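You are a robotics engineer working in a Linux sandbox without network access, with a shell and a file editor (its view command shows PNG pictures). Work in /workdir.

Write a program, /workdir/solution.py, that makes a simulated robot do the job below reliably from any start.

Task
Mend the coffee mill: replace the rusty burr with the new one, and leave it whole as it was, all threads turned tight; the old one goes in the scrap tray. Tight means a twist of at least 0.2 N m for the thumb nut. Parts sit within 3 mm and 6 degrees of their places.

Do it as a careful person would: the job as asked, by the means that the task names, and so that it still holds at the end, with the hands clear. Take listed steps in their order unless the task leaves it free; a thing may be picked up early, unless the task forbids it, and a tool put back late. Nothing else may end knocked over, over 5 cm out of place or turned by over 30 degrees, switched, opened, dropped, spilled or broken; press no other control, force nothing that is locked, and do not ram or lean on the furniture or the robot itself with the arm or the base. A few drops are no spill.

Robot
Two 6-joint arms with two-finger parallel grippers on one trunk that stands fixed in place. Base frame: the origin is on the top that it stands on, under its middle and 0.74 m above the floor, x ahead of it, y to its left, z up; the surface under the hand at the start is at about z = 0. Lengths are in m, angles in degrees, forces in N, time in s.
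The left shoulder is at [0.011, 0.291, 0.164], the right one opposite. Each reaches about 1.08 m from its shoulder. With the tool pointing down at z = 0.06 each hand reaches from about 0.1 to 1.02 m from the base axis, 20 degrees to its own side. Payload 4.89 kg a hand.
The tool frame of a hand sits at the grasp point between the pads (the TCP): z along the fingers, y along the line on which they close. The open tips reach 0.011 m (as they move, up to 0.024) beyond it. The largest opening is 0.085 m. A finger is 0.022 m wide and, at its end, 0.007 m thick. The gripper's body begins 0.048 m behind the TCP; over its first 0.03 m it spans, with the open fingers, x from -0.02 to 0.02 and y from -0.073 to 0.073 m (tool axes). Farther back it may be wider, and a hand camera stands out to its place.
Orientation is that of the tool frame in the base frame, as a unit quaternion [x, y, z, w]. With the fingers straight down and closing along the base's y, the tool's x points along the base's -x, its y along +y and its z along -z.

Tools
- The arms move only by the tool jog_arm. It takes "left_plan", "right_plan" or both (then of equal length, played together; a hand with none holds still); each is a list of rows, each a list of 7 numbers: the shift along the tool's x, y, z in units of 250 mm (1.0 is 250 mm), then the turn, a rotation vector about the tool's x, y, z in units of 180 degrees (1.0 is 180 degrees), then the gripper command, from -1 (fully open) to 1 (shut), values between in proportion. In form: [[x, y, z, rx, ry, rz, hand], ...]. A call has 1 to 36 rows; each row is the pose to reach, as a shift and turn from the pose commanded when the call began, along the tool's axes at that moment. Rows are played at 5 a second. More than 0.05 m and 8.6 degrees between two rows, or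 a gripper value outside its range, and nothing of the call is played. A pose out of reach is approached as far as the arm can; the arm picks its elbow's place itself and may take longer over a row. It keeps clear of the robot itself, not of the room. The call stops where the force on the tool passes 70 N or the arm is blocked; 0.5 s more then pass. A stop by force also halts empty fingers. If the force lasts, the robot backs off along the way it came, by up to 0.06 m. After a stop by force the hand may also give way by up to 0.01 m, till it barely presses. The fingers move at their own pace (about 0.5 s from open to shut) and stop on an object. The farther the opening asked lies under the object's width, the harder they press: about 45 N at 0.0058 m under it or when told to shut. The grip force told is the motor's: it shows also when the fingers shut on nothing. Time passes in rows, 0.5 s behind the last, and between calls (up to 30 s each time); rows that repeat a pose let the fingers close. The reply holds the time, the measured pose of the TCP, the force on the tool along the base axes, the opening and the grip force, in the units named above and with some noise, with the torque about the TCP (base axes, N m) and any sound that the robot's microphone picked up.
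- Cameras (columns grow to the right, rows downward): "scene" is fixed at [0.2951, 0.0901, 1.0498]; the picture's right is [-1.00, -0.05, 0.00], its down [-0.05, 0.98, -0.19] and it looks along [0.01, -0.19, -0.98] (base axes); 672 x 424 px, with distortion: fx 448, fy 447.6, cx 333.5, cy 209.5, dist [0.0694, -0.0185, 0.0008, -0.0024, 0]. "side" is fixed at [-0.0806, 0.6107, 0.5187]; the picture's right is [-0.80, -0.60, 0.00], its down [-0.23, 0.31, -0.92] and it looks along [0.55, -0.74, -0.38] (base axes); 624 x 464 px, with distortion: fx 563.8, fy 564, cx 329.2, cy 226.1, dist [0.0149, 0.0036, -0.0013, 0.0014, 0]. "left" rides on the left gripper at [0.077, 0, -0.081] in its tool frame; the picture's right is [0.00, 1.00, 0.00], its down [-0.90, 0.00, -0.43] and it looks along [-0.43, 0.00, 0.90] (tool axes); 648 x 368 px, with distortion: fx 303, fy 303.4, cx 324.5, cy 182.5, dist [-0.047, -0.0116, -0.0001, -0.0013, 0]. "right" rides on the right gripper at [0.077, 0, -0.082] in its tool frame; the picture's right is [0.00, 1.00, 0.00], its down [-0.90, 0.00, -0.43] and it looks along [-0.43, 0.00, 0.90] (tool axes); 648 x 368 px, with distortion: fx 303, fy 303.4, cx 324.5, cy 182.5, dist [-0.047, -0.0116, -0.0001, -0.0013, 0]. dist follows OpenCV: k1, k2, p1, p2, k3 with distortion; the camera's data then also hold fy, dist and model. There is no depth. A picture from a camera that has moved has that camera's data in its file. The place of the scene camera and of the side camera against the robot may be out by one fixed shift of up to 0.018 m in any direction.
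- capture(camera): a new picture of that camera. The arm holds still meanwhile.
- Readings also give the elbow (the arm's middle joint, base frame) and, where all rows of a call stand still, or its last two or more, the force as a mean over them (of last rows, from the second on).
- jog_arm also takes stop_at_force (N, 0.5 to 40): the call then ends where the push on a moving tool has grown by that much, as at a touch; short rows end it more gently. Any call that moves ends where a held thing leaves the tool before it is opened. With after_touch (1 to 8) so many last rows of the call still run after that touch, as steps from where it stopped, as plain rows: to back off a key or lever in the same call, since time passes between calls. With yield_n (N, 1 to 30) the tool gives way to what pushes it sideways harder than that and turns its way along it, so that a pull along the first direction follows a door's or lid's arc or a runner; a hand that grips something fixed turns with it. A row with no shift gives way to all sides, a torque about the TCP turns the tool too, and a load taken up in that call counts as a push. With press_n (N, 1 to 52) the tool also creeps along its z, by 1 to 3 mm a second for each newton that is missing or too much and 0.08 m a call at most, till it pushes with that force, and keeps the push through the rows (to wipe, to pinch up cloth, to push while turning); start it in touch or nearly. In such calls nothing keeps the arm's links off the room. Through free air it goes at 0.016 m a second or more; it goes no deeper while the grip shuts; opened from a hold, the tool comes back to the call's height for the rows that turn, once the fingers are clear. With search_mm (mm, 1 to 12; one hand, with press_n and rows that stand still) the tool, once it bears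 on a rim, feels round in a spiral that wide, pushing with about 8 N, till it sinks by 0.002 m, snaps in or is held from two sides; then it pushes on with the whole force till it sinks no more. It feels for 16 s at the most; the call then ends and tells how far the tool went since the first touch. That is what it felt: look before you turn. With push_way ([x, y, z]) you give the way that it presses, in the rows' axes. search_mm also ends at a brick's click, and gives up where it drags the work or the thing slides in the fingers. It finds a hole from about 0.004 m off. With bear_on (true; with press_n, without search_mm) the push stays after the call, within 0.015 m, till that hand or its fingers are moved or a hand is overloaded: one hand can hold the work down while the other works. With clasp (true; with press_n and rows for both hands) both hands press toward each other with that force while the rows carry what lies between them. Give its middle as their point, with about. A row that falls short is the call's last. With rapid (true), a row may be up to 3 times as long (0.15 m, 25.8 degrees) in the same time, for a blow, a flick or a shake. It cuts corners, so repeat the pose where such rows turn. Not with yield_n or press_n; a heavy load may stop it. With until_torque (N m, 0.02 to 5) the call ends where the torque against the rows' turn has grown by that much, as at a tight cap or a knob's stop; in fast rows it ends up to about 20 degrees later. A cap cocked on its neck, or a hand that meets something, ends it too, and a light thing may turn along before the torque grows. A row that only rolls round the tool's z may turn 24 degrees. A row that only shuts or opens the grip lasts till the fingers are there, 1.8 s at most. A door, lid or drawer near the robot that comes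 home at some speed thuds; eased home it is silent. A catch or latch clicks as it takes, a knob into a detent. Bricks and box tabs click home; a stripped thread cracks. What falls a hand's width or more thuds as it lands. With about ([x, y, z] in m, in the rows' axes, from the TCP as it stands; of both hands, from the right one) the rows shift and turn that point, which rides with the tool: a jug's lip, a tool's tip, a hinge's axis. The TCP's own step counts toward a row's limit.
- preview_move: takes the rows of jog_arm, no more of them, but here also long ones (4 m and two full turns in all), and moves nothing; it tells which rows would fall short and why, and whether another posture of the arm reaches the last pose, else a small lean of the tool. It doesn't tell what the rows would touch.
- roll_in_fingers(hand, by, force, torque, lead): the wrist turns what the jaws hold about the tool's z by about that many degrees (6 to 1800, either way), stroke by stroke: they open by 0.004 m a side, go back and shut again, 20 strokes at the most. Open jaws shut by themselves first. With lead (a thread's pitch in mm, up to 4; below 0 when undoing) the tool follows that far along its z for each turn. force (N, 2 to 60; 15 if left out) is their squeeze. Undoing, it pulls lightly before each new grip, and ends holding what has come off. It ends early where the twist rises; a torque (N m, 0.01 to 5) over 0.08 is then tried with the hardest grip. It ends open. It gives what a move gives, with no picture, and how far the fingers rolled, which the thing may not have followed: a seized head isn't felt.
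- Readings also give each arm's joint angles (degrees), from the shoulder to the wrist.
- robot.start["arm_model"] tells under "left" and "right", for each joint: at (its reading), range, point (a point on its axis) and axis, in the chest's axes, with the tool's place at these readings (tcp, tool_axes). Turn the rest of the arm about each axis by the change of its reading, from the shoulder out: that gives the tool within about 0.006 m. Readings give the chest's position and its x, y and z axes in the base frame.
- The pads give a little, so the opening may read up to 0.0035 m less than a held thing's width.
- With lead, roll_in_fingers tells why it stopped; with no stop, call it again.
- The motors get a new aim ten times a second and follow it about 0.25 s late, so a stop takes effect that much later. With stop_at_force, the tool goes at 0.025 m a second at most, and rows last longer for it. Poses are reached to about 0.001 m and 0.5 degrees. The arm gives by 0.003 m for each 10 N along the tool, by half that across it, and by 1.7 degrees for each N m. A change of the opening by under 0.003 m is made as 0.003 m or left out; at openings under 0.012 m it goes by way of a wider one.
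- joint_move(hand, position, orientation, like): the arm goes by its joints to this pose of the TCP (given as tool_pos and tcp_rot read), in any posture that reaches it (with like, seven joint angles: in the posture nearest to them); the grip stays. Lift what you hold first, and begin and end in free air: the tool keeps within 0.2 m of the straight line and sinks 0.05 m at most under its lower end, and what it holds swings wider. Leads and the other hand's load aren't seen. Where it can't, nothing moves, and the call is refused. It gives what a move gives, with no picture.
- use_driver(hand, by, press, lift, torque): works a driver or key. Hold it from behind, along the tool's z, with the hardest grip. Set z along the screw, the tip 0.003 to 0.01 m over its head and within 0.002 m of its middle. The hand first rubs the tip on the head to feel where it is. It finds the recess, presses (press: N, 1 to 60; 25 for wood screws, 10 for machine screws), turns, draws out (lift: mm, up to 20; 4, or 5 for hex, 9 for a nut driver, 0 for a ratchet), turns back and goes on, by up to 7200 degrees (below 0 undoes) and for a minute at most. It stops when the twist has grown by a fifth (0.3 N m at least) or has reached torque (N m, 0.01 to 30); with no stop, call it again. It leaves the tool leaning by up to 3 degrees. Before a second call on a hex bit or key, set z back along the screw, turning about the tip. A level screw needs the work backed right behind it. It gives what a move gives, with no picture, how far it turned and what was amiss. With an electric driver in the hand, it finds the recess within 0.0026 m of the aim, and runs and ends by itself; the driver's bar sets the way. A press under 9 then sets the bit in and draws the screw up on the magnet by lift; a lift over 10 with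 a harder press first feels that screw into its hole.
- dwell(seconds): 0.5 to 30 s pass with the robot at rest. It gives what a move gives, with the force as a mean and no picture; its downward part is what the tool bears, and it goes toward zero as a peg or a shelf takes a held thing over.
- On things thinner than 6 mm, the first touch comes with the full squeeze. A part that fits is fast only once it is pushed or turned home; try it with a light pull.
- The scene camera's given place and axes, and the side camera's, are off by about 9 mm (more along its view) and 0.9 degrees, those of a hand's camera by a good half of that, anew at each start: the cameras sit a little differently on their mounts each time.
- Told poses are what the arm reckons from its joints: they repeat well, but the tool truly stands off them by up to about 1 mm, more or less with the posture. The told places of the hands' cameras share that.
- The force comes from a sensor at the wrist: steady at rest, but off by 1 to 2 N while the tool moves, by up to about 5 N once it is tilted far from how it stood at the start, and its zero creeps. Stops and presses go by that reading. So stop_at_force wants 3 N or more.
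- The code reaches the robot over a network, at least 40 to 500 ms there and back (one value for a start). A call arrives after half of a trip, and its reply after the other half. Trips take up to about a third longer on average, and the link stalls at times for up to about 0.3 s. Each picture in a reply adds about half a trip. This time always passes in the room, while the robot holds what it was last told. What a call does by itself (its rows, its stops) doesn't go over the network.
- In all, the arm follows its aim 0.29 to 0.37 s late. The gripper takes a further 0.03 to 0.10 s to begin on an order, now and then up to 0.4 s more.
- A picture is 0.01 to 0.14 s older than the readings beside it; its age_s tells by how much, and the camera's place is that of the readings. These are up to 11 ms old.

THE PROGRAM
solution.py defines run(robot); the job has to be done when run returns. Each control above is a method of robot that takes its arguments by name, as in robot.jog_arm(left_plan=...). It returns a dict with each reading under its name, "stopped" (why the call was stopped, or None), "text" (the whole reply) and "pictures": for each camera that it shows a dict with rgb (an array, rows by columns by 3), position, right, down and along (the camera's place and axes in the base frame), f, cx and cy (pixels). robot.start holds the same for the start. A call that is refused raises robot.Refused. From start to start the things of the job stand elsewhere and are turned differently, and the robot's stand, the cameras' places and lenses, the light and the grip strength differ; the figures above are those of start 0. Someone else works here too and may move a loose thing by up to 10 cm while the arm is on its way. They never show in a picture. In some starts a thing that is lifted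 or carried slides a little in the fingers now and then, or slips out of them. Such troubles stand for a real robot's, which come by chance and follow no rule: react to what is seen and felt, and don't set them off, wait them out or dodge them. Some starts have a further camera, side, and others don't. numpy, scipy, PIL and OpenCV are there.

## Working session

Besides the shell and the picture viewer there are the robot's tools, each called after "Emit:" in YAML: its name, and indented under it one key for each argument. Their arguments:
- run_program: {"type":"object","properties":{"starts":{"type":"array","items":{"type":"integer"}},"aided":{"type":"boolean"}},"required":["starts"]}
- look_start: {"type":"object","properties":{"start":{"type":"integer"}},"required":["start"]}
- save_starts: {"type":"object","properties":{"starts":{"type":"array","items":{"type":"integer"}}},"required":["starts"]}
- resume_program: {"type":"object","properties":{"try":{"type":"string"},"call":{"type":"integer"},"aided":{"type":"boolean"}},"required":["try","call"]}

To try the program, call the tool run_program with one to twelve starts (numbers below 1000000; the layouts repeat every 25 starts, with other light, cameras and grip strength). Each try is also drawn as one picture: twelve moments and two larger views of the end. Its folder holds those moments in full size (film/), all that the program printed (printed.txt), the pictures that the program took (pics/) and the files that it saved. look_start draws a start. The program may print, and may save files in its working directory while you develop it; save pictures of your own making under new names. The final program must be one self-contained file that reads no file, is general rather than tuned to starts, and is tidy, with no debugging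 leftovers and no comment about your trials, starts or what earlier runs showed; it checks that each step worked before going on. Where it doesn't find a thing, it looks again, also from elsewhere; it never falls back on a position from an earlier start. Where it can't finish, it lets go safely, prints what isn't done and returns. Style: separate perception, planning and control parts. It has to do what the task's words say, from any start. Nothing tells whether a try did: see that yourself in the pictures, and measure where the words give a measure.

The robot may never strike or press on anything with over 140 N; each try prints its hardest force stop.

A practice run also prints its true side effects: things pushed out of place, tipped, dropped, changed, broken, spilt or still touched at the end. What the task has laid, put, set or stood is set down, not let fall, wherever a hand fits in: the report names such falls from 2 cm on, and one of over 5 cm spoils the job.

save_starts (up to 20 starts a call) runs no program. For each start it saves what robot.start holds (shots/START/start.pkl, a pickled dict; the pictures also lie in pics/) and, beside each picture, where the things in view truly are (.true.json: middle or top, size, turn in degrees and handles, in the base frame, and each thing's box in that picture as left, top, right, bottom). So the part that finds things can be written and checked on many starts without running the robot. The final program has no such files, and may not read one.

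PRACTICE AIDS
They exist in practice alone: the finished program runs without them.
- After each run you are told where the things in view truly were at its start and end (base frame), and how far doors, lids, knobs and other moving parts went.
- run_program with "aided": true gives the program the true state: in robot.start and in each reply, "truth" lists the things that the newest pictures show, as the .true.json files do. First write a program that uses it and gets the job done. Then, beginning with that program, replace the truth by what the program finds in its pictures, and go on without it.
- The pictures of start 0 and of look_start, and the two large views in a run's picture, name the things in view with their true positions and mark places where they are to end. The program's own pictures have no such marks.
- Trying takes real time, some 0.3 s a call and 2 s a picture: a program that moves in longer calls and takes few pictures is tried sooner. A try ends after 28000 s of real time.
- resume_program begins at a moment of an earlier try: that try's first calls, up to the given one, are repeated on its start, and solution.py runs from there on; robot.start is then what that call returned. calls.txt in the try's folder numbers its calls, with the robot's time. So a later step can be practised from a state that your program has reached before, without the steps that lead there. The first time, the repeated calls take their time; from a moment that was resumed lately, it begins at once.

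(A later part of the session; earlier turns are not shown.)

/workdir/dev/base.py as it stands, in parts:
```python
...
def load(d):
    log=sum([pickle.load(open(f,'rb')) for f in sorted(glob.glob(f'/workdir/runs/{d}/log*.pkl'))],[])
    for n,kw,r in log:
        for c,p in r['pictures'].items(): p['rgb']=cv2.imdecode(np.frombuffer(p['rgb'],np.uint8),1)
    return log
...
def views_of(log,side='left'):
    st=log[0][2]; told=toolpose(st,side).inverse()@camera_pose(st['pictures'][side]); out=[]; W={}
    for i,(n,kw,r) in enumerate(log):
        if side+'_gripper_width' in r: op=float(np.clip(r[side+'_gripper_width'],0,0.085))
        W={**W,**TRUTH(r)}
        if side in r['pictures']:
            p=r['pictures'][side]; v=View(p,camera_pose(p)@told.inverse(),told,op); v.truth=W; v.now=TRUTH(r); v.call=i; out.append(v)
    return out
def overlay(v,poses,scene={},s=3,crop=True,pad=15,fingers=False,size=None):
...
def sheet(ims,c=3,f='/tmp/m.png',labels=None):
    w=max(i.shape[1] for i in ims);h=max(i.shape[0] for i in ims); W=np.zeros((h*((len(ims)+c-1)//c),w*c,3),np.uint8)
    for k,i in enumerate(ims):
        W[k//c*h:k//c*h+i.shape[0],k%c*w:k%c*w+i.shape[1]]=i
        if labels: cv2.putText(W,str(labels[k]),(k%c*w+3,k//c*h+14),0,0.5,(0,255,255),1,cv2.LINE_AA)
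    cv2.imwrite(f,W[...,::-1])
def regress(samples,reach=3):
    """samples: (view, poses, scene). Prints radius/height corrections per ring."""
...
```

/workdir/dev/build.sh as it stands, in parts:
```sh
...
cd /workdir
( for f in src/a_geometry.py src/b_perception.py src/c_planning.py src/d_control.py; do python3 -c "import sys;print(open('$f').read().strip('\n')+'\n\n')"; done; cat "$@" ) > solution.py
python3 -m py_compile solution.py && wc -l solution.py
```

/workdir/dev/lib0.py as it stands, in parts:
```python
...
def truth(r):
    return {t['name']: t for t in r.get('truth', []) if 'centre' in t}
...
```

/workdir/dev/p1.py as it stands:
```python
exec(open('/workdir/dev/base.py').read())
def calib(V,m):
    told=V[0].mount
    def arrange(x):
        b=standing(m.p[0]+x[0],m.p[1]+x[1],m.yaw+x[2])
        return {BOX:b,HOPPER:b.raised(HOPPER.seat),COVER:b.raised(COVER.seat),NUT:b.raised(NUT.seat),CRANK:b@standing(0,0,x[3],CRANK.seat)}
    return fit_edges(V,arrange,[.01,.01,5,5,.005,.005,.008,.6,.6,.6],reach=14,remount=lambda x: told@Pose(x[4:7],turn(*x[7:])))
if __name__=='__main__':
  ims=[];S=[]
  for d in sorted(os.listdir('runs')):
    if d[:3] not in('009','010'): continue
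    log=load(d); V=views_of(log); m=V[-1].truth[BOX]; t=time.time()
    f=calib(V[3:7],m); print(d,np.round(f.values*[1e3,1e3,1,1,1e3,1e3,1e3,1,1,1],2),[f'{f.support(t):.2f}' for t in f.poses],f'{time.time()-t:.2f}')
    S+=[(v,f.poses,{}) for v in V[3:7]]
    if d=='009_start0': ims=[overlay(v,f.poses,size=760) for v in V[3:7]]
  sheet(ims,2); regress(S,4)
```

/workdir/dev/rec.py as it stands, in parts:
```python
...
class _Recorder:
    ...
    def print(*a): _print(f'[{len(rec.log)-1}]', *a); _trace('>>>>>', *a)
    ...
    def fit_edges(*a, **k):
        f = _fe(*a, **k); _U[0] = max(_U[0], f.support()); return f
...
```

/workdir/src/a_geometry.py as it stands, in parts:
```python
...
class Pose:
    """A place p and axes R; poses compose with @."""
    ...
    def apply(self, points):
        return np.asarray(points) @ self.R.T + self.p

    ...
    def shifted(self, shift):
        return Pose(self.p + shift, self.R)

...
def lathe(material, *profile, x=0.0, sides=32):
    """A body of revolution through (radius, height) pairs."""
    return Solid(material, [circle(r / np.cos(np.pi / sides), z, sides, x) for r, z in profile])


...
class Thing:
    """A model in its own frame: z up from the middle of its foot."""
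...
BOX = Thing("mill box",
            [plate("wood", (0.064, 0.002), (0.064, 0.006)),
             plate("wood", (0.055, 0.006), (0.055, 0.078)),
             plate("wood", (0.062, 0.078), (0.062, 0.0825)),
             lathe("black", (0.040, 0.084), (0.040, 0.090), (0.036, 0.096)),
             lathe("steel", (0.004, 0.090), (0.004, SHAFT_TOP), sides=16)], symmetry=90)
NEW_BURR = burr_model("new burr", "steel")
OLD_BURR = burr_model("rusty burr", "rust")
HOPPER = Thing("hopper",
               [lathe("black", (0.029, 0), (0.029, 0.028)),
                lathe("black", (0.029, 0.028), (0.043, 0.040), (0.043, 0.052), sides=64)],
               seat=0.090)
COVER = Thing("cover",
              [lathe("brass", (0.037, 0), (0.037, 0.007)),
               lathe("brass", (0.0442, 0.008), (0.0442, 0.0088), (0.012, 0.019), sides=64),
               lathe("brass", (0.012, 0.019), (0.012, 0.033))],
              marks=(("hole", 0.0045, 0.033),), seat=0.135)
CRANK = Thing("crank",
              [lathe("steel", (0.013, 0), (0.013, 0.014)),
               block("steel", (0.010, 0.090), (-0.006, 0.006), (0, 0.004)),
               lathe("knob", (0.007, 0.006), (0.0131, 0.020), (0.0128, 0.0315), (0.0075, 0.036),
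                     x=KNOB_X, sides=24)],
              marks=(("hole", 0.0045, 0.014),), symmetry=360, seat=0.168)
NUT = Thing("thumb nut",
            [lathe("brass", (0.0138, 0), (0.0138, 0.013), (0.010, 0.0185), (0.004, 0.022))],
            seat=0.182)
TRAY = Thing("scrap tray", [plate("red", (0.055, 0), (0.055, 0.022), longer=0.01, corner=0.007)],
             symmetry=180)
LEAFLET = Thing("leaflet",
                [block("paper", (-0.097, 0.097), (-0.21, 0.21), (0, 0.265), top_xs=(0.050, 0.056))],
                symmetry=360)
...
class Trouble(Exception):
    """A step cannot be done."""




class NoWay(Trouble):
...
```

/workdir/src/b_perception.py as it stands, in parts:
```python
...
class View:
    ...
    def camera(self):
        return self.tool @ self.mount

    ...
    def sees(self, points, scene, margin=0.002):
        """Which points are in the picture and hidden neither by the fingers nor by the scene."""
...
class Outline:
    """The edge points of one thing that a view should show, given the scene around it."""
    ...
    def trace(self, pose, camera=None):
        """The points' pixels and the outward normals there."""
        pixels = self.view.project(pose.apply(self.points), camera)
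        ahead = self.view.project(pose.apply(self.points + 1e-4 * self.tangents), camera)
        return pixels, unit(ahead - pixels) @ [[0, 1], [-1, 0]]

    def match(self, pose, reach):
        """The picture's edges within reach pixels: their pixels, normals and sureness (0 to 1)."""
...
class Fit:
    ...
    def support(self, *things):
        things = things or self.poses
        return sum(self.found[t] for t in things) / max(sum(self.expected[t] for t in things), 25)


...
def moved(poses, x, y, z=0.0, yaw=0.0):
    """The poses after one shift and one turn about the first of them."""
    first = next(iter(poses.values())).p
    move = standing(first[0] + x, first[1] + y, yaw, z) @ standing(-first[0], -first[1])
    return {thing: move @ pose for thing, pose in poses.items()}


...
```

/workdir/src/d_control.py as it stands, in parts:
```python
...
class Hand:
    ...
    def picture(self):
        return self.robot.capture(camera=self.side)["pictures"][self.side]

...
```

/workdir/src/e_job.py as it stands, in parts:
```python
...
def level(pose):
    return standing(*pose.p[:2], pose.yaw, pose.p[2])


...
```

```bash
cd /workdir && cat >> dev/base.py <<'EOF'
BYNAME={t.name:t for t in (BOX,NEW_BURR,OLD_BURR,HOPPER,COVER,CRANK,NUT,TRAY,LEAFLET)}
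def views_full(log):
    """Views with the run's calibrated mount, world, stack and load."""
    vs=views_of(log); mounts=[r['mount'] for n,k,r in log if 'mount' in r]; M=Pose(*mounts[-1]); W={};S=[]
    for v in vs:
        r=log[v.call][2]; v.mount=M
        if 'world' in r: W={BYNAME[n]:Pose(*p) for n,p in r['world'].items() if n in BYNAME}; S=[BYNAME[n] for n in r['stack']]
        v.world=W; v.stack=S; v.load={BYNAME[n]:Pose(*p) for n,p in r.get('load',{}).items()}; v.chain='/'.join(r.get('chain',[]))
    return {v.call:v for v in vs}
EOF
cat > /tmp/a.py <<'EOF'
exec(open('/workdir/dev/base.py').read())
V=views_full(load('011_start2'))
L=[v for v in V.values() if v.load]
print([(v.call,list(v.load)[0].name) for v in L])
sheet([v.picture['rgb'][::-1,::-1] for v in L[:12]],3,labels=[v.call for v in L[:12]])
EOF
python3 /tmp/a.py
```

```text
[(38, 'thumb nut'), (54, 'crank'), (69, 'cover'), (84, 'hopper'), (107, 'rusty burr'), (121, 'new burr'), (136, 'hopper'), (152, 'cover'), (170, 'crank'), (187, 'thumb nut'), (189, 'thumb nut'), (202, 'thumb nut'), (204, 'thumb nut'), (218, 'thumb nut')]
```

View /tmp/m.png

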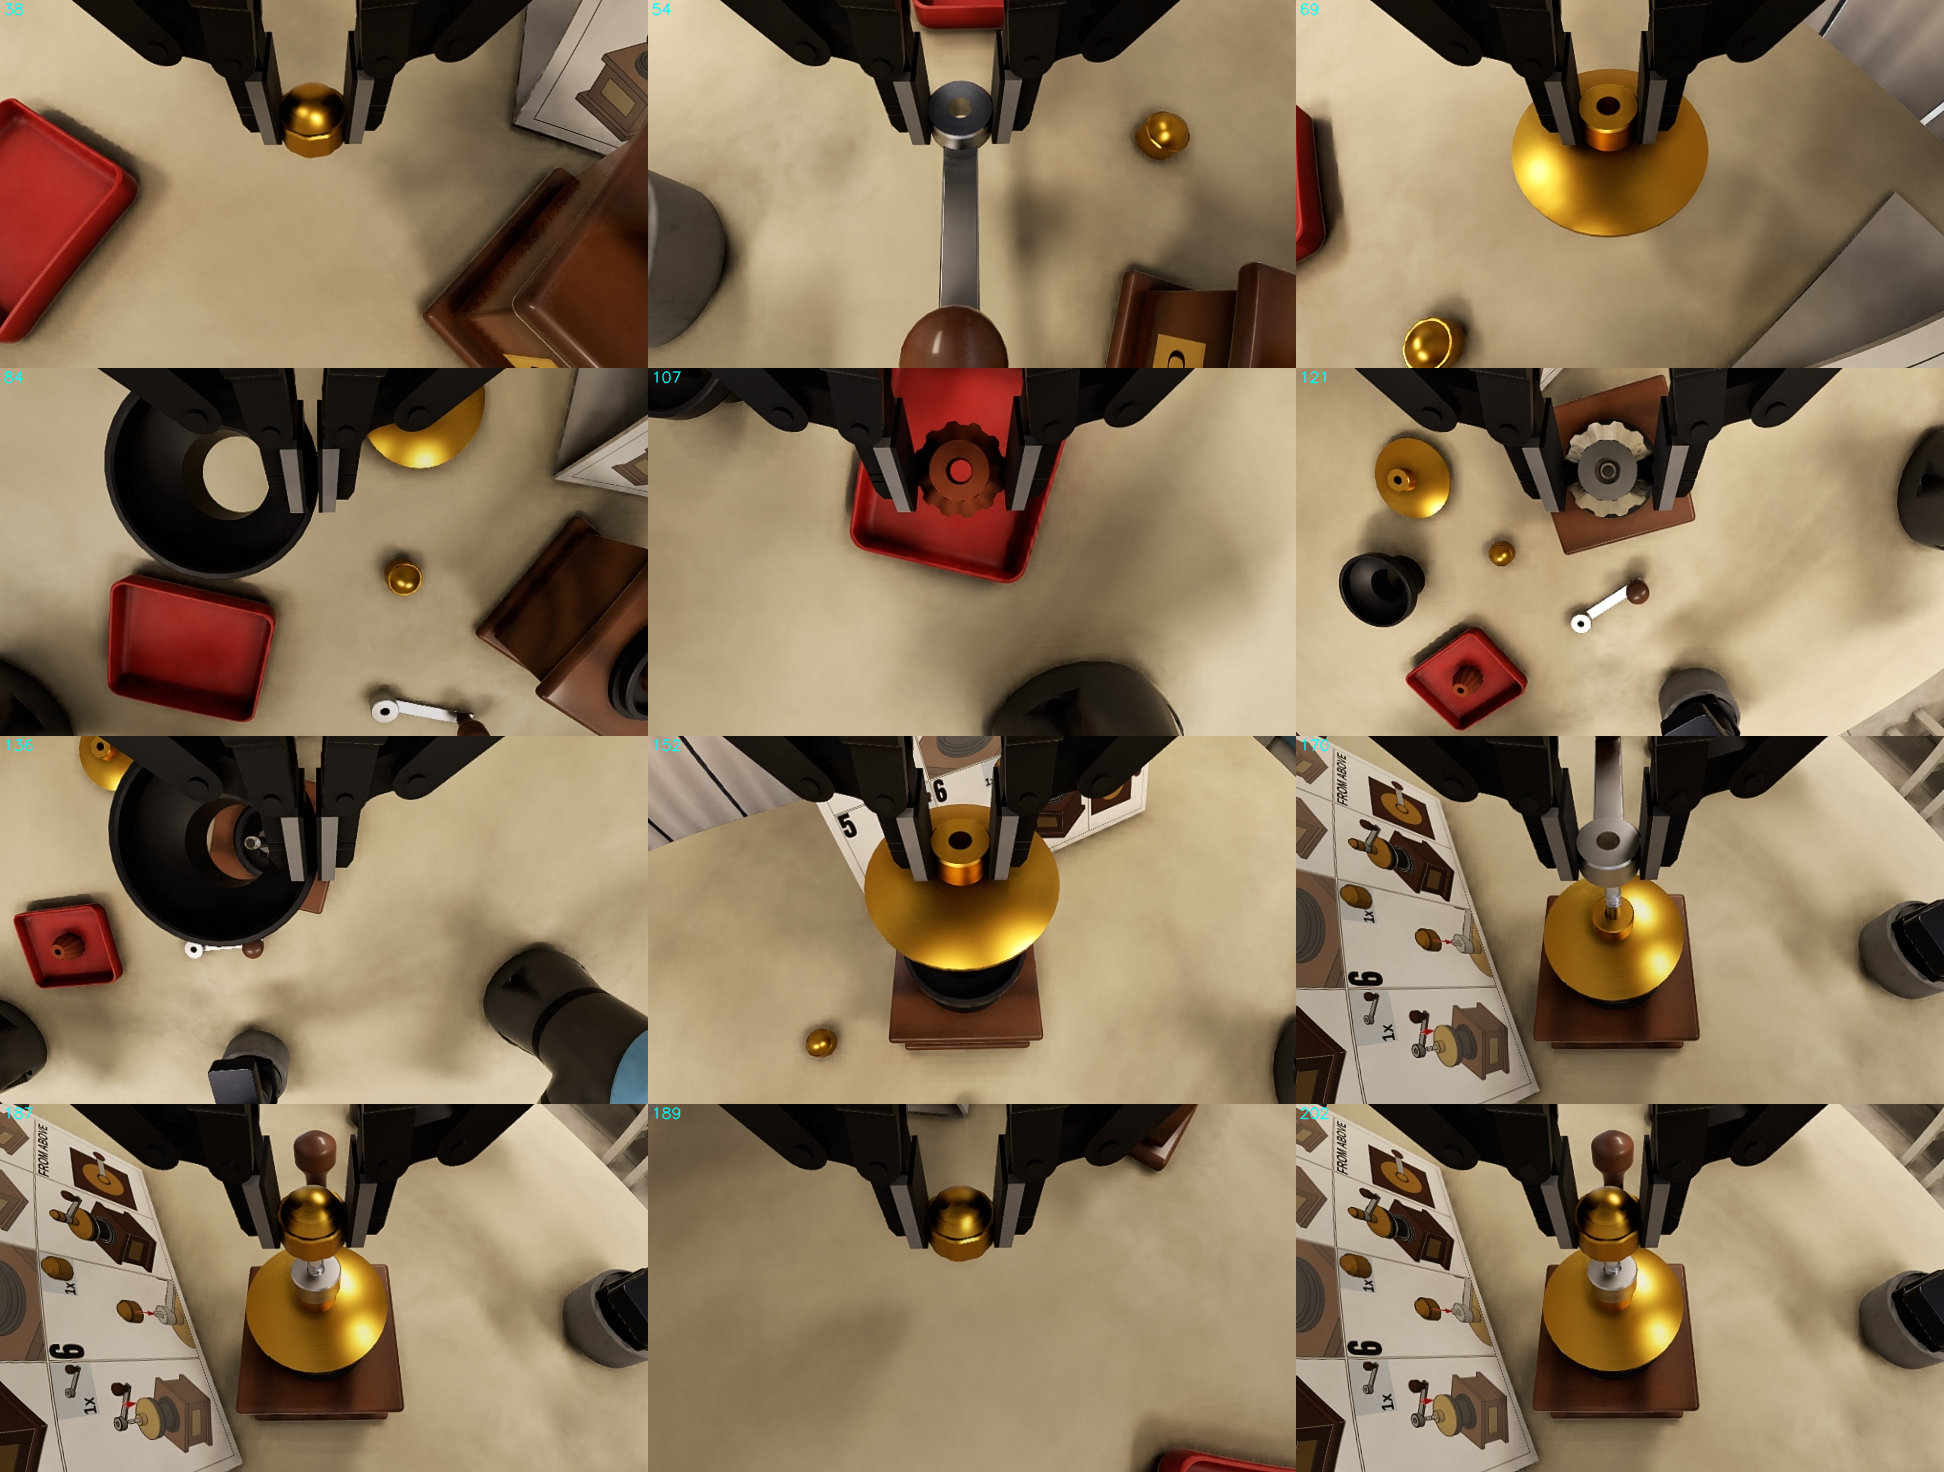

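```bash
cd /workdir && cat > /tmp/a.py <<'EOF'
exec(open('/workdir/dev/base.py').read())
V=views_full(load('011_start2'))
ims=[];lab=[]
for T in (NUT,NEW_BURR,OLD_BURR):
  c=[]
  for v in V.values():
    W={**v.world,**v.load}
    if T in W and v.sees(W[T].apply(T.corners),{k:p for k,p in W.items() if k is not T and k is not TRAY},-0.001).mean()>0.5:
        c.append((np.linalg.norm(v.camera.p-W[T].p),v.call,W))
  c.sort(key=lambda a:a[0])
  for d,k,W in (c[:16:2]+c[16:20] if T is NUT else c[:6]):
    ims.append(overlay(V[k],{T:W[T]},{k:p for k,p in W.items() if k is not TRAY},size=300,pad=8)); lab.append(k)
sheet(ims,6,labels=lab)
EOF
python3 /tmp/a.py
```

```text
(no output)
```

View /tmp/m.png

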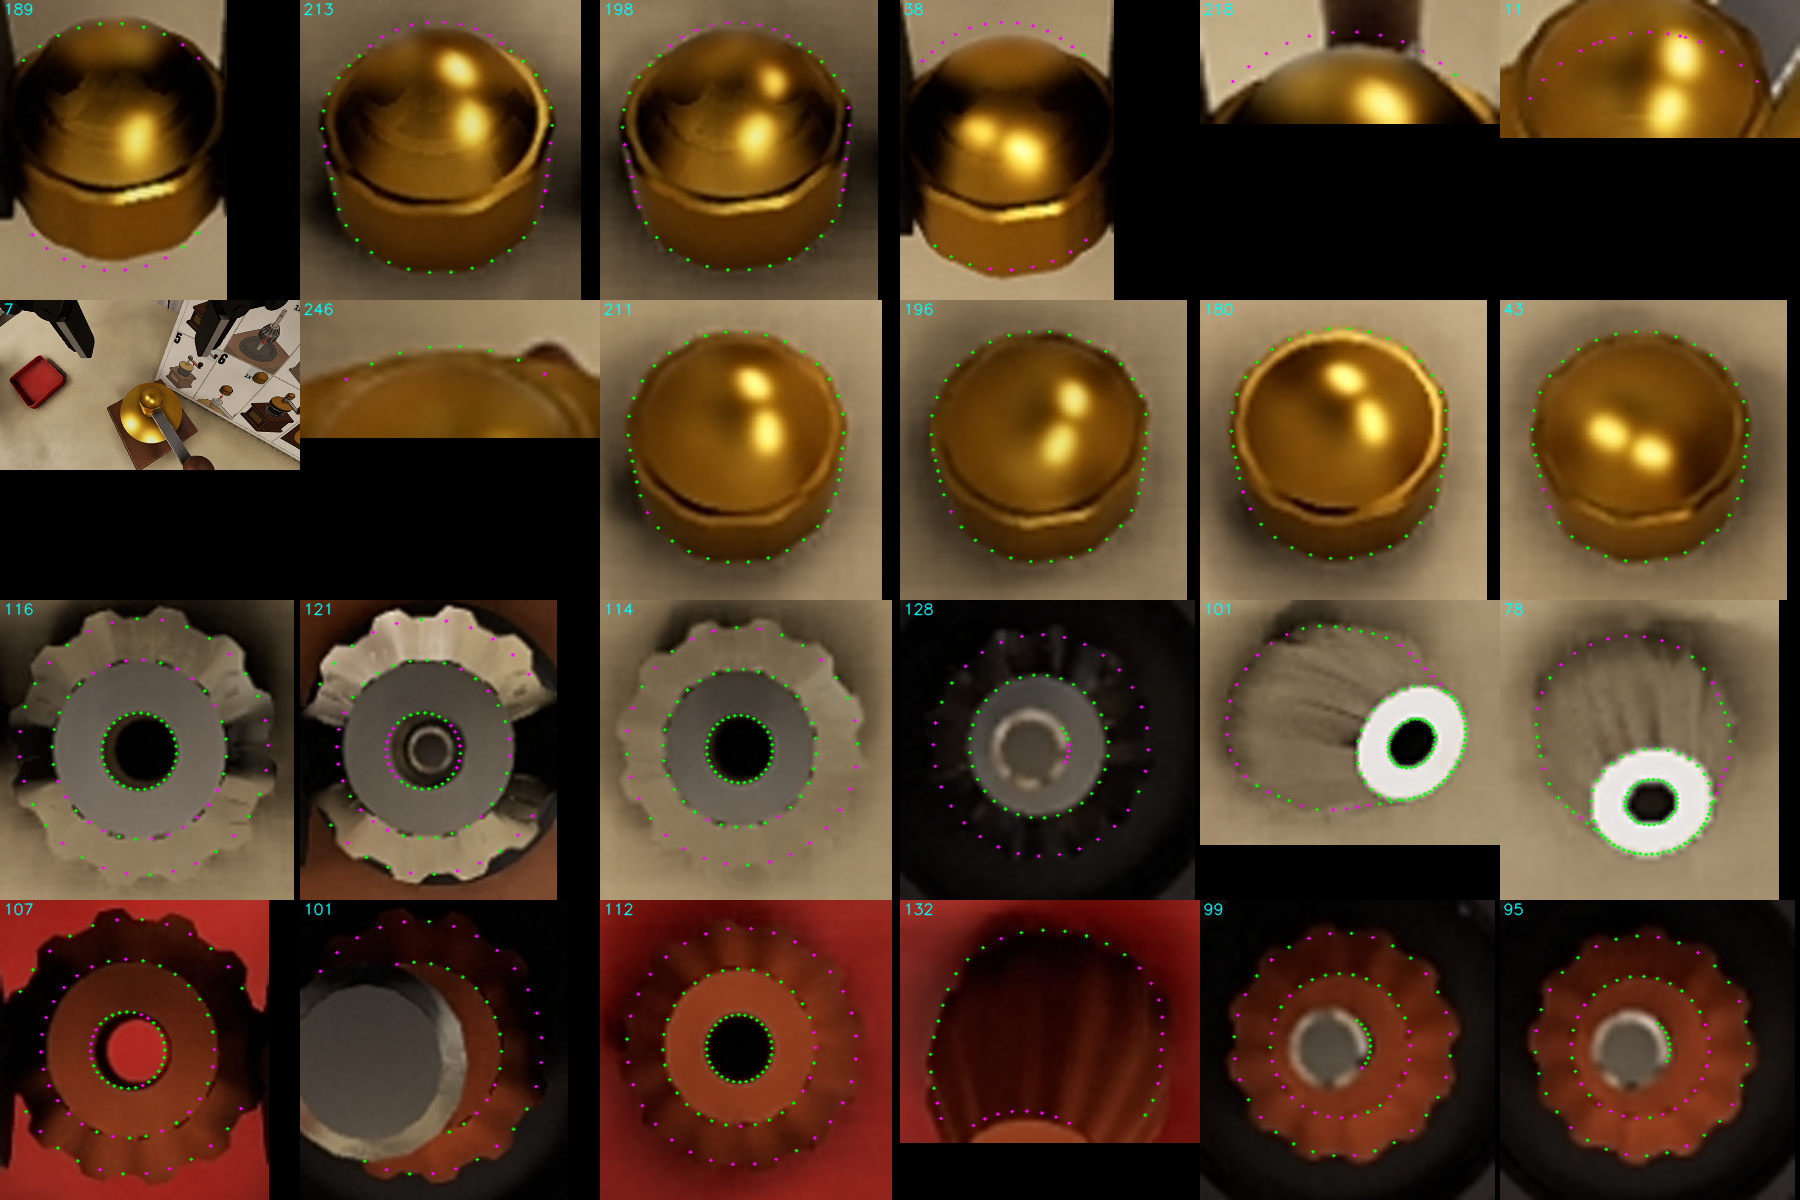

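```bash
cd /workdir && cat > /tmp/a.py <<'EOF'
exec(open('/workdir/dev/base.py').read())
log=load('011_start2')
for i in (218,226,230,232,234,236,238,241,242,243,244,246):
    r=log[i][2]; print(i,[(t['name'],t.get('centre'),t['yaw'],t.get('tilt')) for t in r.get('truth',[]) if t['name'] in('mill crank','thumb nut','coffee mill box','hopper cover') and 'centre' in t])
print(log[246][2]['truth'])
V=views_full(log)
from scipy.optimize import least_squares
def nut(q): 
    r,h,rd,H=q*1e-3
    a=np.radians([0,20,40,60,80])
    return Thing('thumb nut',[lathe('brass',(r-0.0007,0),(r,0.0008),(r,h-0.0008),(r-0.0007,h)),lathe('brass',*[(rd*np.cos(t),h+(H-h)*np.sin(t)) for t in a])],seat=0.182)
groups=[(43,180,182),(194,196,198),(209,211,213)]
def cost(q,show=False):
    N=nut(np.array(q)); res=[];ims=[]
    for g in groups:
        vs=[V[k] for k in g]; P=vs[-1].world[NUT]
        f=fit_edges(vs,lambda v:{N:P.shifted([v[0],v[1],0])},[0.003,0.003],{},3)
        for v in vs:
            o=Outline(v,N,f.poses); px,n=o.trace(f.poses[N]); e,_,s=o.match(f.poses[N],3); r=((e-px)*n).sum(1); res+=list(np.log1p((r[s>0.9]/0.7)**2))
            if show: ims.append(overlay(v,f.poses,size=250,pad=8))
        if show: print(f.poses[N].p, vs[-1].truth[NUT].p, f.support())
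    if show: sheet(ims,5)
    return np.mean(res)
from scipy.optimize import minimize
r=minimize(cost,[13.7,13,12.3,22],method='Nelder-Mead',options=dict(maxfev=90,initial_simplex=np.array([13.7,13,12.3,22])+np.vstack([np.zeros(4),np.diag([0.3,0.7,-0.7,-0.7])])))
print(r.x,r.fun,cost([13.7,13,12.3,22])); cost(r.x,True)
EOF
python3 /tmp/a.py
```

```text
218 [('coffee mill box', [0.316, -0.087, 0.096], -110.0, 0), ('hopper cover', [0.316, -0.087, 0.152], -110.0, 0), ('mill crank', [0.301, -0.127, 0.183], -110.0, 7), ('thumb nut', [0.317, -0.086, 0.225], -133.0, 0)]
226 [('coffee mill box', [0.315, -0.087, 0.096], -110.0, 0), ('hopper cover', [0.316, -0.087, 0.152], -110.0, 0), ('mill crank', [0.301, -0.127, 0.183], -110.0, 7), ('thumb nut', [0.315, -0.087, 0.199], 122.0, 0)]
230 [('coffee mill box', [0.316, -0.087, 0.096], -110.0, 0), ('hopper cover', [0.317, -0.088, 0.152], -110.0, 0), ('mill crank', [0.301, -0.128, 0.183], -110.0, 7), ('thumb nut', [0.316, -0.087, 0.197], -148.0, 0)]
232 [('coffee mill box', [0.316, -0.087, 0.096], -110.0, 0), ('hopper cover', [0.317, -0.088, 0.152], -110.0, 0), ('mill crank', [0.301, -0.127, 0.183], -110.0, 7), ('thumb nut', [0.316, -0.087, 0.196], -103.0, 0)]
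234 [('coffee mill box', [0.317, -0.087, 0.096], -110.0, 0), ('hopper cover', [0.317, -0.088, 0.152], -110.0, 0), ('mill crank', [0.3, -0.126, 0.184], -114.0, 5), ('thumb nut', [0.317, -0.087, 0.195], -58.0, 0)]
236 [('coffee mill box', [0.316, -0.087, 0.096], -110.0, 0), ('hopper cover', [0.316, -0.088, 0.152], -110.0, 0), ('mill crank', [0.299, -0.126, 0.186], -115.0, 2), ('thumb nut', [0.316, -0.087, 0.194], -13.0, 0)]
238 [('coffee mill box', [0.317, -0.087, 0.096], -111.0, 0), ('hopper cover', [0.317, -0.088, 0.152], -110.0, 0), ('mill crank', [0.299, -0.125, 0.186], -115.0, 0), ('thumb nut', [0.317, -0.087, 0.193], 80.0, 0)]
241 [('coffee mill box', [0.317, -0.087, 0.096], -111.0, 0), ('hopper cover', [0.317, -0.088, 0.152], -111.0, 0), ('mill crank', [0.299, -0.125, 0.186], -115.0, 0), ('thumb nut', [0.317, -0.087, 0.193], 80.0, 0)]
242 [('coffee mill box', [0.317, -0.087, 0.096], -111.0, 0), ('hopper cover', [0.317, -0.088, 0.152], -111.0, 0), ('mill crank', [0.299, -0.125, 0.186], -115.0, 0), ('thumb nut', [0.317, -0.087, 0.193], 76.0, 0)]
243 [('coffee mill box', [0.317, -0.087, 0.096], -111.0, 0), ('hopper cover', [0.316, -0.088, 0.151], -111.0, 0), ('mill crank', [0.299, -0.125, 0.186], -115.0, 0), ('thumb nut', [0.317, -0.087, 0.193], 71.0, 0)]
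244 [('coffee mill box', [0.317, -0.087, 0.096], -111.0, 0), ('hopper cover', [0.316, -0.088, 0.151], -111.0, 0), ('mill crank', [0.299, -0.125, 0.186], -115.0, 0), ('thumb nut', [0.317, -0.087, 0.193], 71.0, 0)]
246 [('coffee mill box', [0.317, -0.087, 0.096], -111.0, 0), ('hopper cover', [0.316, -0.088, 0.151], -111.0, 0), ('mill crank', [0.299, -0.125, 0.186], -115.0, 0), ('thumb nut', [0.317, -0.087, 0.193], 71.0, 0)]
[{'name': 'coffee mill box', 'centre': [0.317, -0.087, 0.096], 'size': [0.128, 0.128, 0.192], 'yaw': -111.0, 'tilt': 0, 'foot_top_z': [0.0, 0.192]}, {'name': 'new burr', 'centre': [0.317, -0.087, 0.104], 'size': [0.037, 0.037, 0.028], 'yaw': 63.0, 'tilt': 0, 'foot_top_z': [0.09, 0.118]}, {'name': 'mill hopper', 'centre': [0.316, -0.088, 0.116], 'size': [0.086, 0.086, 0.052], 'yaw': -108.0, 'tilt': 0, 'foot_top_z': [0.09, 0.142]}, {'name': 'hopper cover', 'centre': [0.316, -0.088, 0.151], 'size': [0.088, 0.088, 0.033], 'yaw': -111.0, 'tilt': 0, 'foot_top_z': [0.135, 0.168]}, {'name': 'mill crank', 'centre': [0.299, -0.125, 0.186], 'size': [0.11, 0.027, 0.037], 'yaw': -115.0, 'tilt': 0, 'foot_top_z': [0.168, 0.205]}, {'name': 'thumb nut', 'centre': [0.317, -0.087, 0.193], 'size': [0.028, 0.028, 0.022], 'yaw': 71.0, 'tilt': 0, 'foot_top_z': [0.182, 0.204]}, {'name': 'scrap tray', 'top': [0.21, 0.23, 0.004], 'size': [0.12, 0.1], 'yaw': -90.0}, {'name': 'leaflet', 'centre': [0.538, -0.214, 0.133], 'size': [0.42, 0.193, 0.265], 'yaw': -83.0, 'tilt': 0, 'foot_top_z': [0.0, 0.265]}, {'name': 'scrap tray', 'centre': [0.21, 0.23, 0.011], 'size': [0.13, 0.11, 0.022], 'yaw': -90.0, 'tilt': 0, 'foot_top_z': [0.0, 0.022]}]
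[13.7518 14.2614 10.4499 22.6133] 0.4639797583771731 0.9009687355886659
[0.3145 0.0735 0.    ] [0.314 0.075 0.   ] 0.9104200661952114
[ 0.3911  0.0975 -0.    ] [0.391 0.098 0.   ] 0.8905695237375741
[ 0.3904  0.1006 -0.    ] [0.39  0.101 0.   ] 0.9203131869762128
```

View /tmp/m.png

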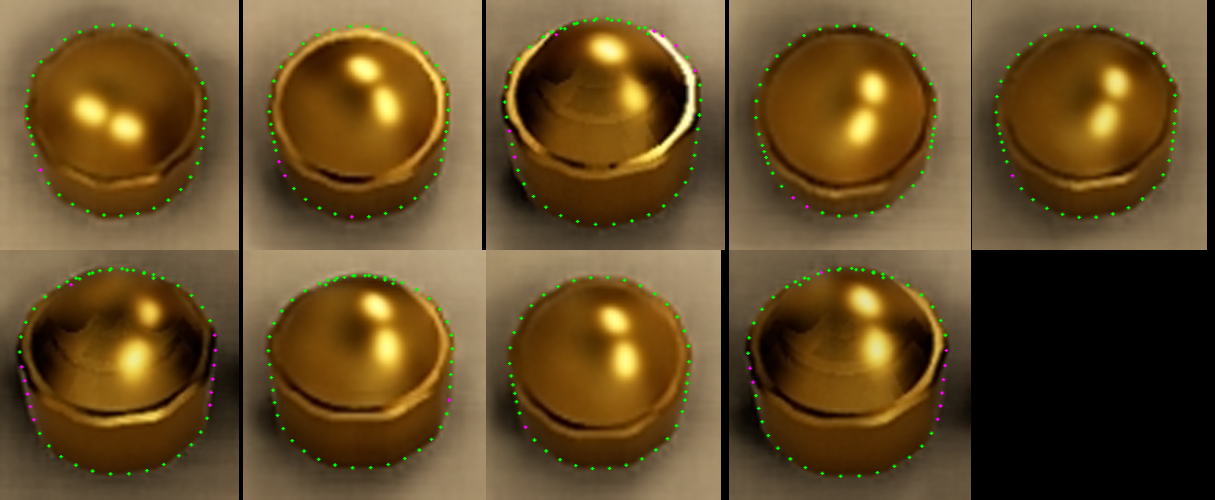

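```bash
cd /workdir && python3 - <<'EOF'
import re
s=open('src/a_geometry.py').read()
s=s.replace('''[lathe("brass", (0.0138, 0), (0.0138, 0.013), (0.010, 0.0185), (0.004, 0.022))],''','''[lathe("brass", (0.0131, 0), (0.0137, 0.0008), (0.0137, 0.0134), (0.0094, 0.0182),
                   (0.0055, 0.0213), (0.002, 0.0223))],''')
s=s.replace('''"""A step cannot be done."""



''','''"""A step cannot be done."""

''')
open('src/a_geometry.py','w').write(s)
EOF
cat > /tmp/a.py <<'EOF'
exec(open('/workdir/dev/base.py').read())
log=load('011_start2')
V=views_full(log)
S=[]
from collections import defaultdict
for T in (HOPPER,CRANK,TRAY,NEW_BURR,OLD_BURR,COVER):
    G=defaultdict(list)
    for v in V.values():
        if T in v.world and T in v.now and T not in v.stack and v.call>12 and v.sees(v.world[T].apply(T.corners),{k:p for k,p in {**v.world,**v.load}.items() if k is not T and k is not TRAY},-0.001).mean()>0.6:
            G[tuple(np.round(v.now[T].p,3))].append(v)
    for k,vs in G.items():
        P=vs[-1].world[T]
        if T is CRANK: P=level(P)
        vs=[v for v in vs if not v.load]
        if len(vs)<2: continue
        f=fit_edges(vs,lambda a:moved({T:P},a[0],a[1],0,a[2]),[0.003,0.003,1e-3 if T.is_round else 2],{},3)
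        print(T.name,k,len(vs),f.poses[T].p,round(f.support(),2))
        S+=[(v,f.poses,{k:p for k,p in v.world.items() if k is not TRAY}) for v in vs]
regress(S)
EOF
python3 /tmp/a.py | cut -c1-150; cat dev/p2.py
```

```text
hopper (np.float64(0.365), np.float64(0.201), np.float64(0.0)) 5 [ 0.3652  0.2005 -0.    ] 0.9
crank (np.float64(0.19), np.float64(0.052), np.float64(0.001)) 15 [ 0.1889  0.0517 -0.    ] 0.74
scrap tray (np.float64(0.21), np.float64(0.23), np.float64(0.0)) 8 [ 0.2078  0.2347 -0.    ] 0.59
new burr (np.float64(0.214), np.float64(-0.231), np.float64(0.0)) 9 [ 0.2137 -0.2317  0.    ] 0.82
rusty burr (np.float64(0.21), np.float64(0.229), np.float64(0.004)) 5 [0.21   0.2292 0.004 ] 0.72
cover (np.float64(0.44), np.float64(0.1), np.float64(0.001)) 4 [0.4401 0.0999 0.    ] 0.91
('cover', 'ring', 0.008, 0.0442, False) 68 dr,dz,dx mm [ 0.07  0.39 -0.  ] mad px 0.28
('cover', 'ring', 0.0088, 0.0442, False) 139 dr,dz,dx mm [-0.05  0.79  0.  ] mad px 0.21
('cover', 'ring', 0.0331, 0.0045, False) 128 dr,dz,dx mm [-0.01 -0.29  0.  ] mad px 0.29
('crank', 'ring', 0.0, 0.006, False) 276 dr,dz,dx mm [-0.01  2.91 -0.  ] mad px 0.25
('crank', 'ring', 0.0, 0.013, False) 101 dr,dz,dx mm [-1.16 -2.   -0.  ] mad px 0.78
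('crank', 'ring', 0.0, 0.09, False) 28 dr,dz,dx mm [-0.6   0.74 -0.  ] mad px 0.77
('crank', 'ring', 0.004, 0.006, False) 254 dr,dz,dx mm [ 0.45 -0.54 -0.  ] mad px 0.41
('crank', 'ring', 0.006, 0.007, True) 31 dr,dz,dx mm [-0.22 -1.5   0.1 ] mad px 0.65
('crank', 'ring', 0.014, 0.013, False) 244 dr,dz,dx mm [-0.96  0.74 -0.  ] mad px 0.31
('crank', 'ring', 0.0141, 0.0045, False) 480 dr,dz,dx mm [-0.44  0.49  0.  ] mad px 0.40
('crank', 'ring', 0.02, 0.0131, True) 97 dr,dz,dx mm [-0.42 -0.33 -0.36] mad px 0.41
('crank', 'ring', 0.0315, 0.0128, True) 169 dr,dz,dx mm [ 0.04  0.23 -0.42] mad px 0.39
('crank', 'side', 0.006, 0.013, False) 51 dr,dz,dx mm [-1.65 -0.    0.  ] mad px 0.50
('crank', 'side', 0.012, 0.013, False) 27 dr,dz,dx mm [-1.11  0.    0.  ] mad px 0.30
('crank', 'side', 0.024, 0.013, True) 53 dr,dz,dx mm [ 0.06 -0.   -0.44] mad px 0.26
('crank', 'side', 0.03, 0.013, True) 26 dr,dz,dx mm [ 0.34  0.01 -0.41] mad px 0.30
('hopper', 'ring', 0.0, 0.029, False) 37 dr,dz,dx mm [-1.2   1.88  0.  ] mad px 0.14
('hopper', 'ring', 0.04, 0.043, False) 49 dr,dz,dx mm [-0.01  1.64  0.  ] mad px 0.18
('hopper', 'ring', 0.052, 0.043, False) 157 dr,dz,dx mm [ 0.06  0.26 -0.  ] mad px 0.21
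('new burr', 'ring', 0.0, 0.0175, False) 76 dr,dz,dx mm [ 0.1  -1.07  0.  ] mad px 1.29
('new burr', 'ring', 0.01, 0.0175, False) 67 dr,dz,dx mm [ 0.25 -0.61  0.  ] mad px 0.92
('new burr', 'ring', 0.028, 0.0105, False) 64 dr,dz,dx mm [-0.06  0.14  0.  ] mad px 0.19
('new burr', 'ring', 0.0281, 0.0045, False) 288 dr,dz,dx mm [-0.21  0.32  0.  ] mad px 0.30
('new burr', 'ring', 0.0281, 0.0105, False) 266 dr,dz,dx mm [-0.14  0.27  0.  ] mad px 0.27
('rusty burr', 'ring', 0.0, 0.0175, False) 44 dr,dz,dx mm [ 0.55  0.08 -0.  ] mad px 0.37
('rusty burr', 'ring', 0.028, 0.0105, False) 27 dr,dz,dx mm [ 0.4  -0.56  0.  ] mad px 2.36
('rusty burr', 'ring', 0.0281, 0.0045, False) 128 dr,dz,dx mm [-0.12  0.83  0.  ] mad px 0.40
('rusty burr', 'ring', 0.0281, 0.0105, False) 108 dr,dz,dx mm [-0.4   0.67  0.  ] mad px 0.50
('scrap tray', 'ring', 0.0, 0.055, False) 181 dr,dz,dx mm [-0.39  5.36  0.  ] mad px 0.24
('scrap tray', 'ring', 0.0, 0.065, False) 144 dr,dz,dx mm [ 0.22  0.44 -0.  ] mad px 0.29
('scrap tray', 'ring', 0.0, 0.0799, False) 42 dr,dz,dx mm [0.21 1.12 0.  ] mad px 0.23
('scrap tray', 'ring', 0.022, 0.055, False) 174 dr,dz,dx mm [-1.04 -0.51  0.  ] mad px 0.31
('scrap tray', 'ring', 0.022, 0.065, False) 96 dr,dz,dx mm [-1.85 -2.27 -0.  ] mad px 0.21
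('scrap tray', 'ring', 0.022, 0.0799, False) 28 dr,dz,dx mm [-1.48 -1.98  0.  ] mad px 0.60
exec(open('/workdir/dev/p1.py').read().split("if __name__")[0])
def rep(name,f,T,t,period=360):
    if f is None: return f'| {name} NONE'
    p=next(iter(f.poses.values()))
    return f'| {name} {gap(p,T)*1000:.0f}mm {wrap(p.yaw-T.yaw,period):.0f}d s{f.score:.2f} u{f.support():.2f} {time.time()-t:.1f}s'
for d in sorted(os.listdir('runs')):
    if d[:3] not in('009','010'): continue
    log=load(d); V=views_of(log); W=start_truth(int(d[9:])); out=[d[4:]]
    G={t:Pose(UP*t.seat) for t in (BOX,HOPPER,COVER,NUT)}
    for k in (1,2):
        t=time.time(); out.append(rep('M',search([V[k]],G,{}),W[BOX],t,90))
    f=calib(V[3:7],W[BOX]); S=dict(f.poses)
    for v in V: v.mount=V[3].mount
    for name,th,per in (('L',LEAFLET,360),('T',TRAY,180),('B',NEW_BURR,1)):
        t=time.time(); f=search(V[1:3],{th:Pose()},S); out.append(rep(name,f,W[th],t,per))
        if f: S.update(f.poses)
    print(*out)
```

```bash
cd /workdir && cat > /tmp/a.py <<'EOF'
exec(open('/workdir/dev/base.py').read())
log=load('011_start2')
V=views_full(log)
ims=[];lab=[]
for T in (TRAY,CRANK):
  c=[]
  for v in V.values():
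    W={**v.world,**v.load}
    if v.call>12 and T in W and v.sees(W[T].apply(T.corners),{k:p for k,p in W.items() if k is not T and k is not TRAY},-0.001).mean()>0.7:
        c.append((np.linalg.norm(v.camera.p-W[T].p),v.call,W))
  c.sort(key=lambda a:a[0])
  for d,k,W in c[:5]:
    if T is TRAY: print(k,W[T].p,W[T].yaw,V[k].truth[T].p); W[T]=V[k].truth[T]
    ims.append(overlay(V[k],{T:W[T]},{k:p for k,p in W.items() if k is not TRAY},size=360,pad=8)); lab.append(k)
sheet(ims,5,labels=lab)
EOF
python3 /tmp/a.py
```

```text
130 [ 0.2096  0.2295 -0.    ] -89.74810227902515 [0.21 0.23 0.  ]
89 [0.209  0.2293 0.    ] -89.65034901584298 [0.21 0.23 0.  ]
84 [0.209  0.2293 0.    ] -89.73307019832542 [0.21 0.23 0.  ]
91 [0.209  0.2293 0.    ] -89.65034901584298 [0.21 0.23 0.  ]
121 [ 0.2075  0.2345 -0.    ] -90.03694442067285 [0.21 0.23 0.  ]
```

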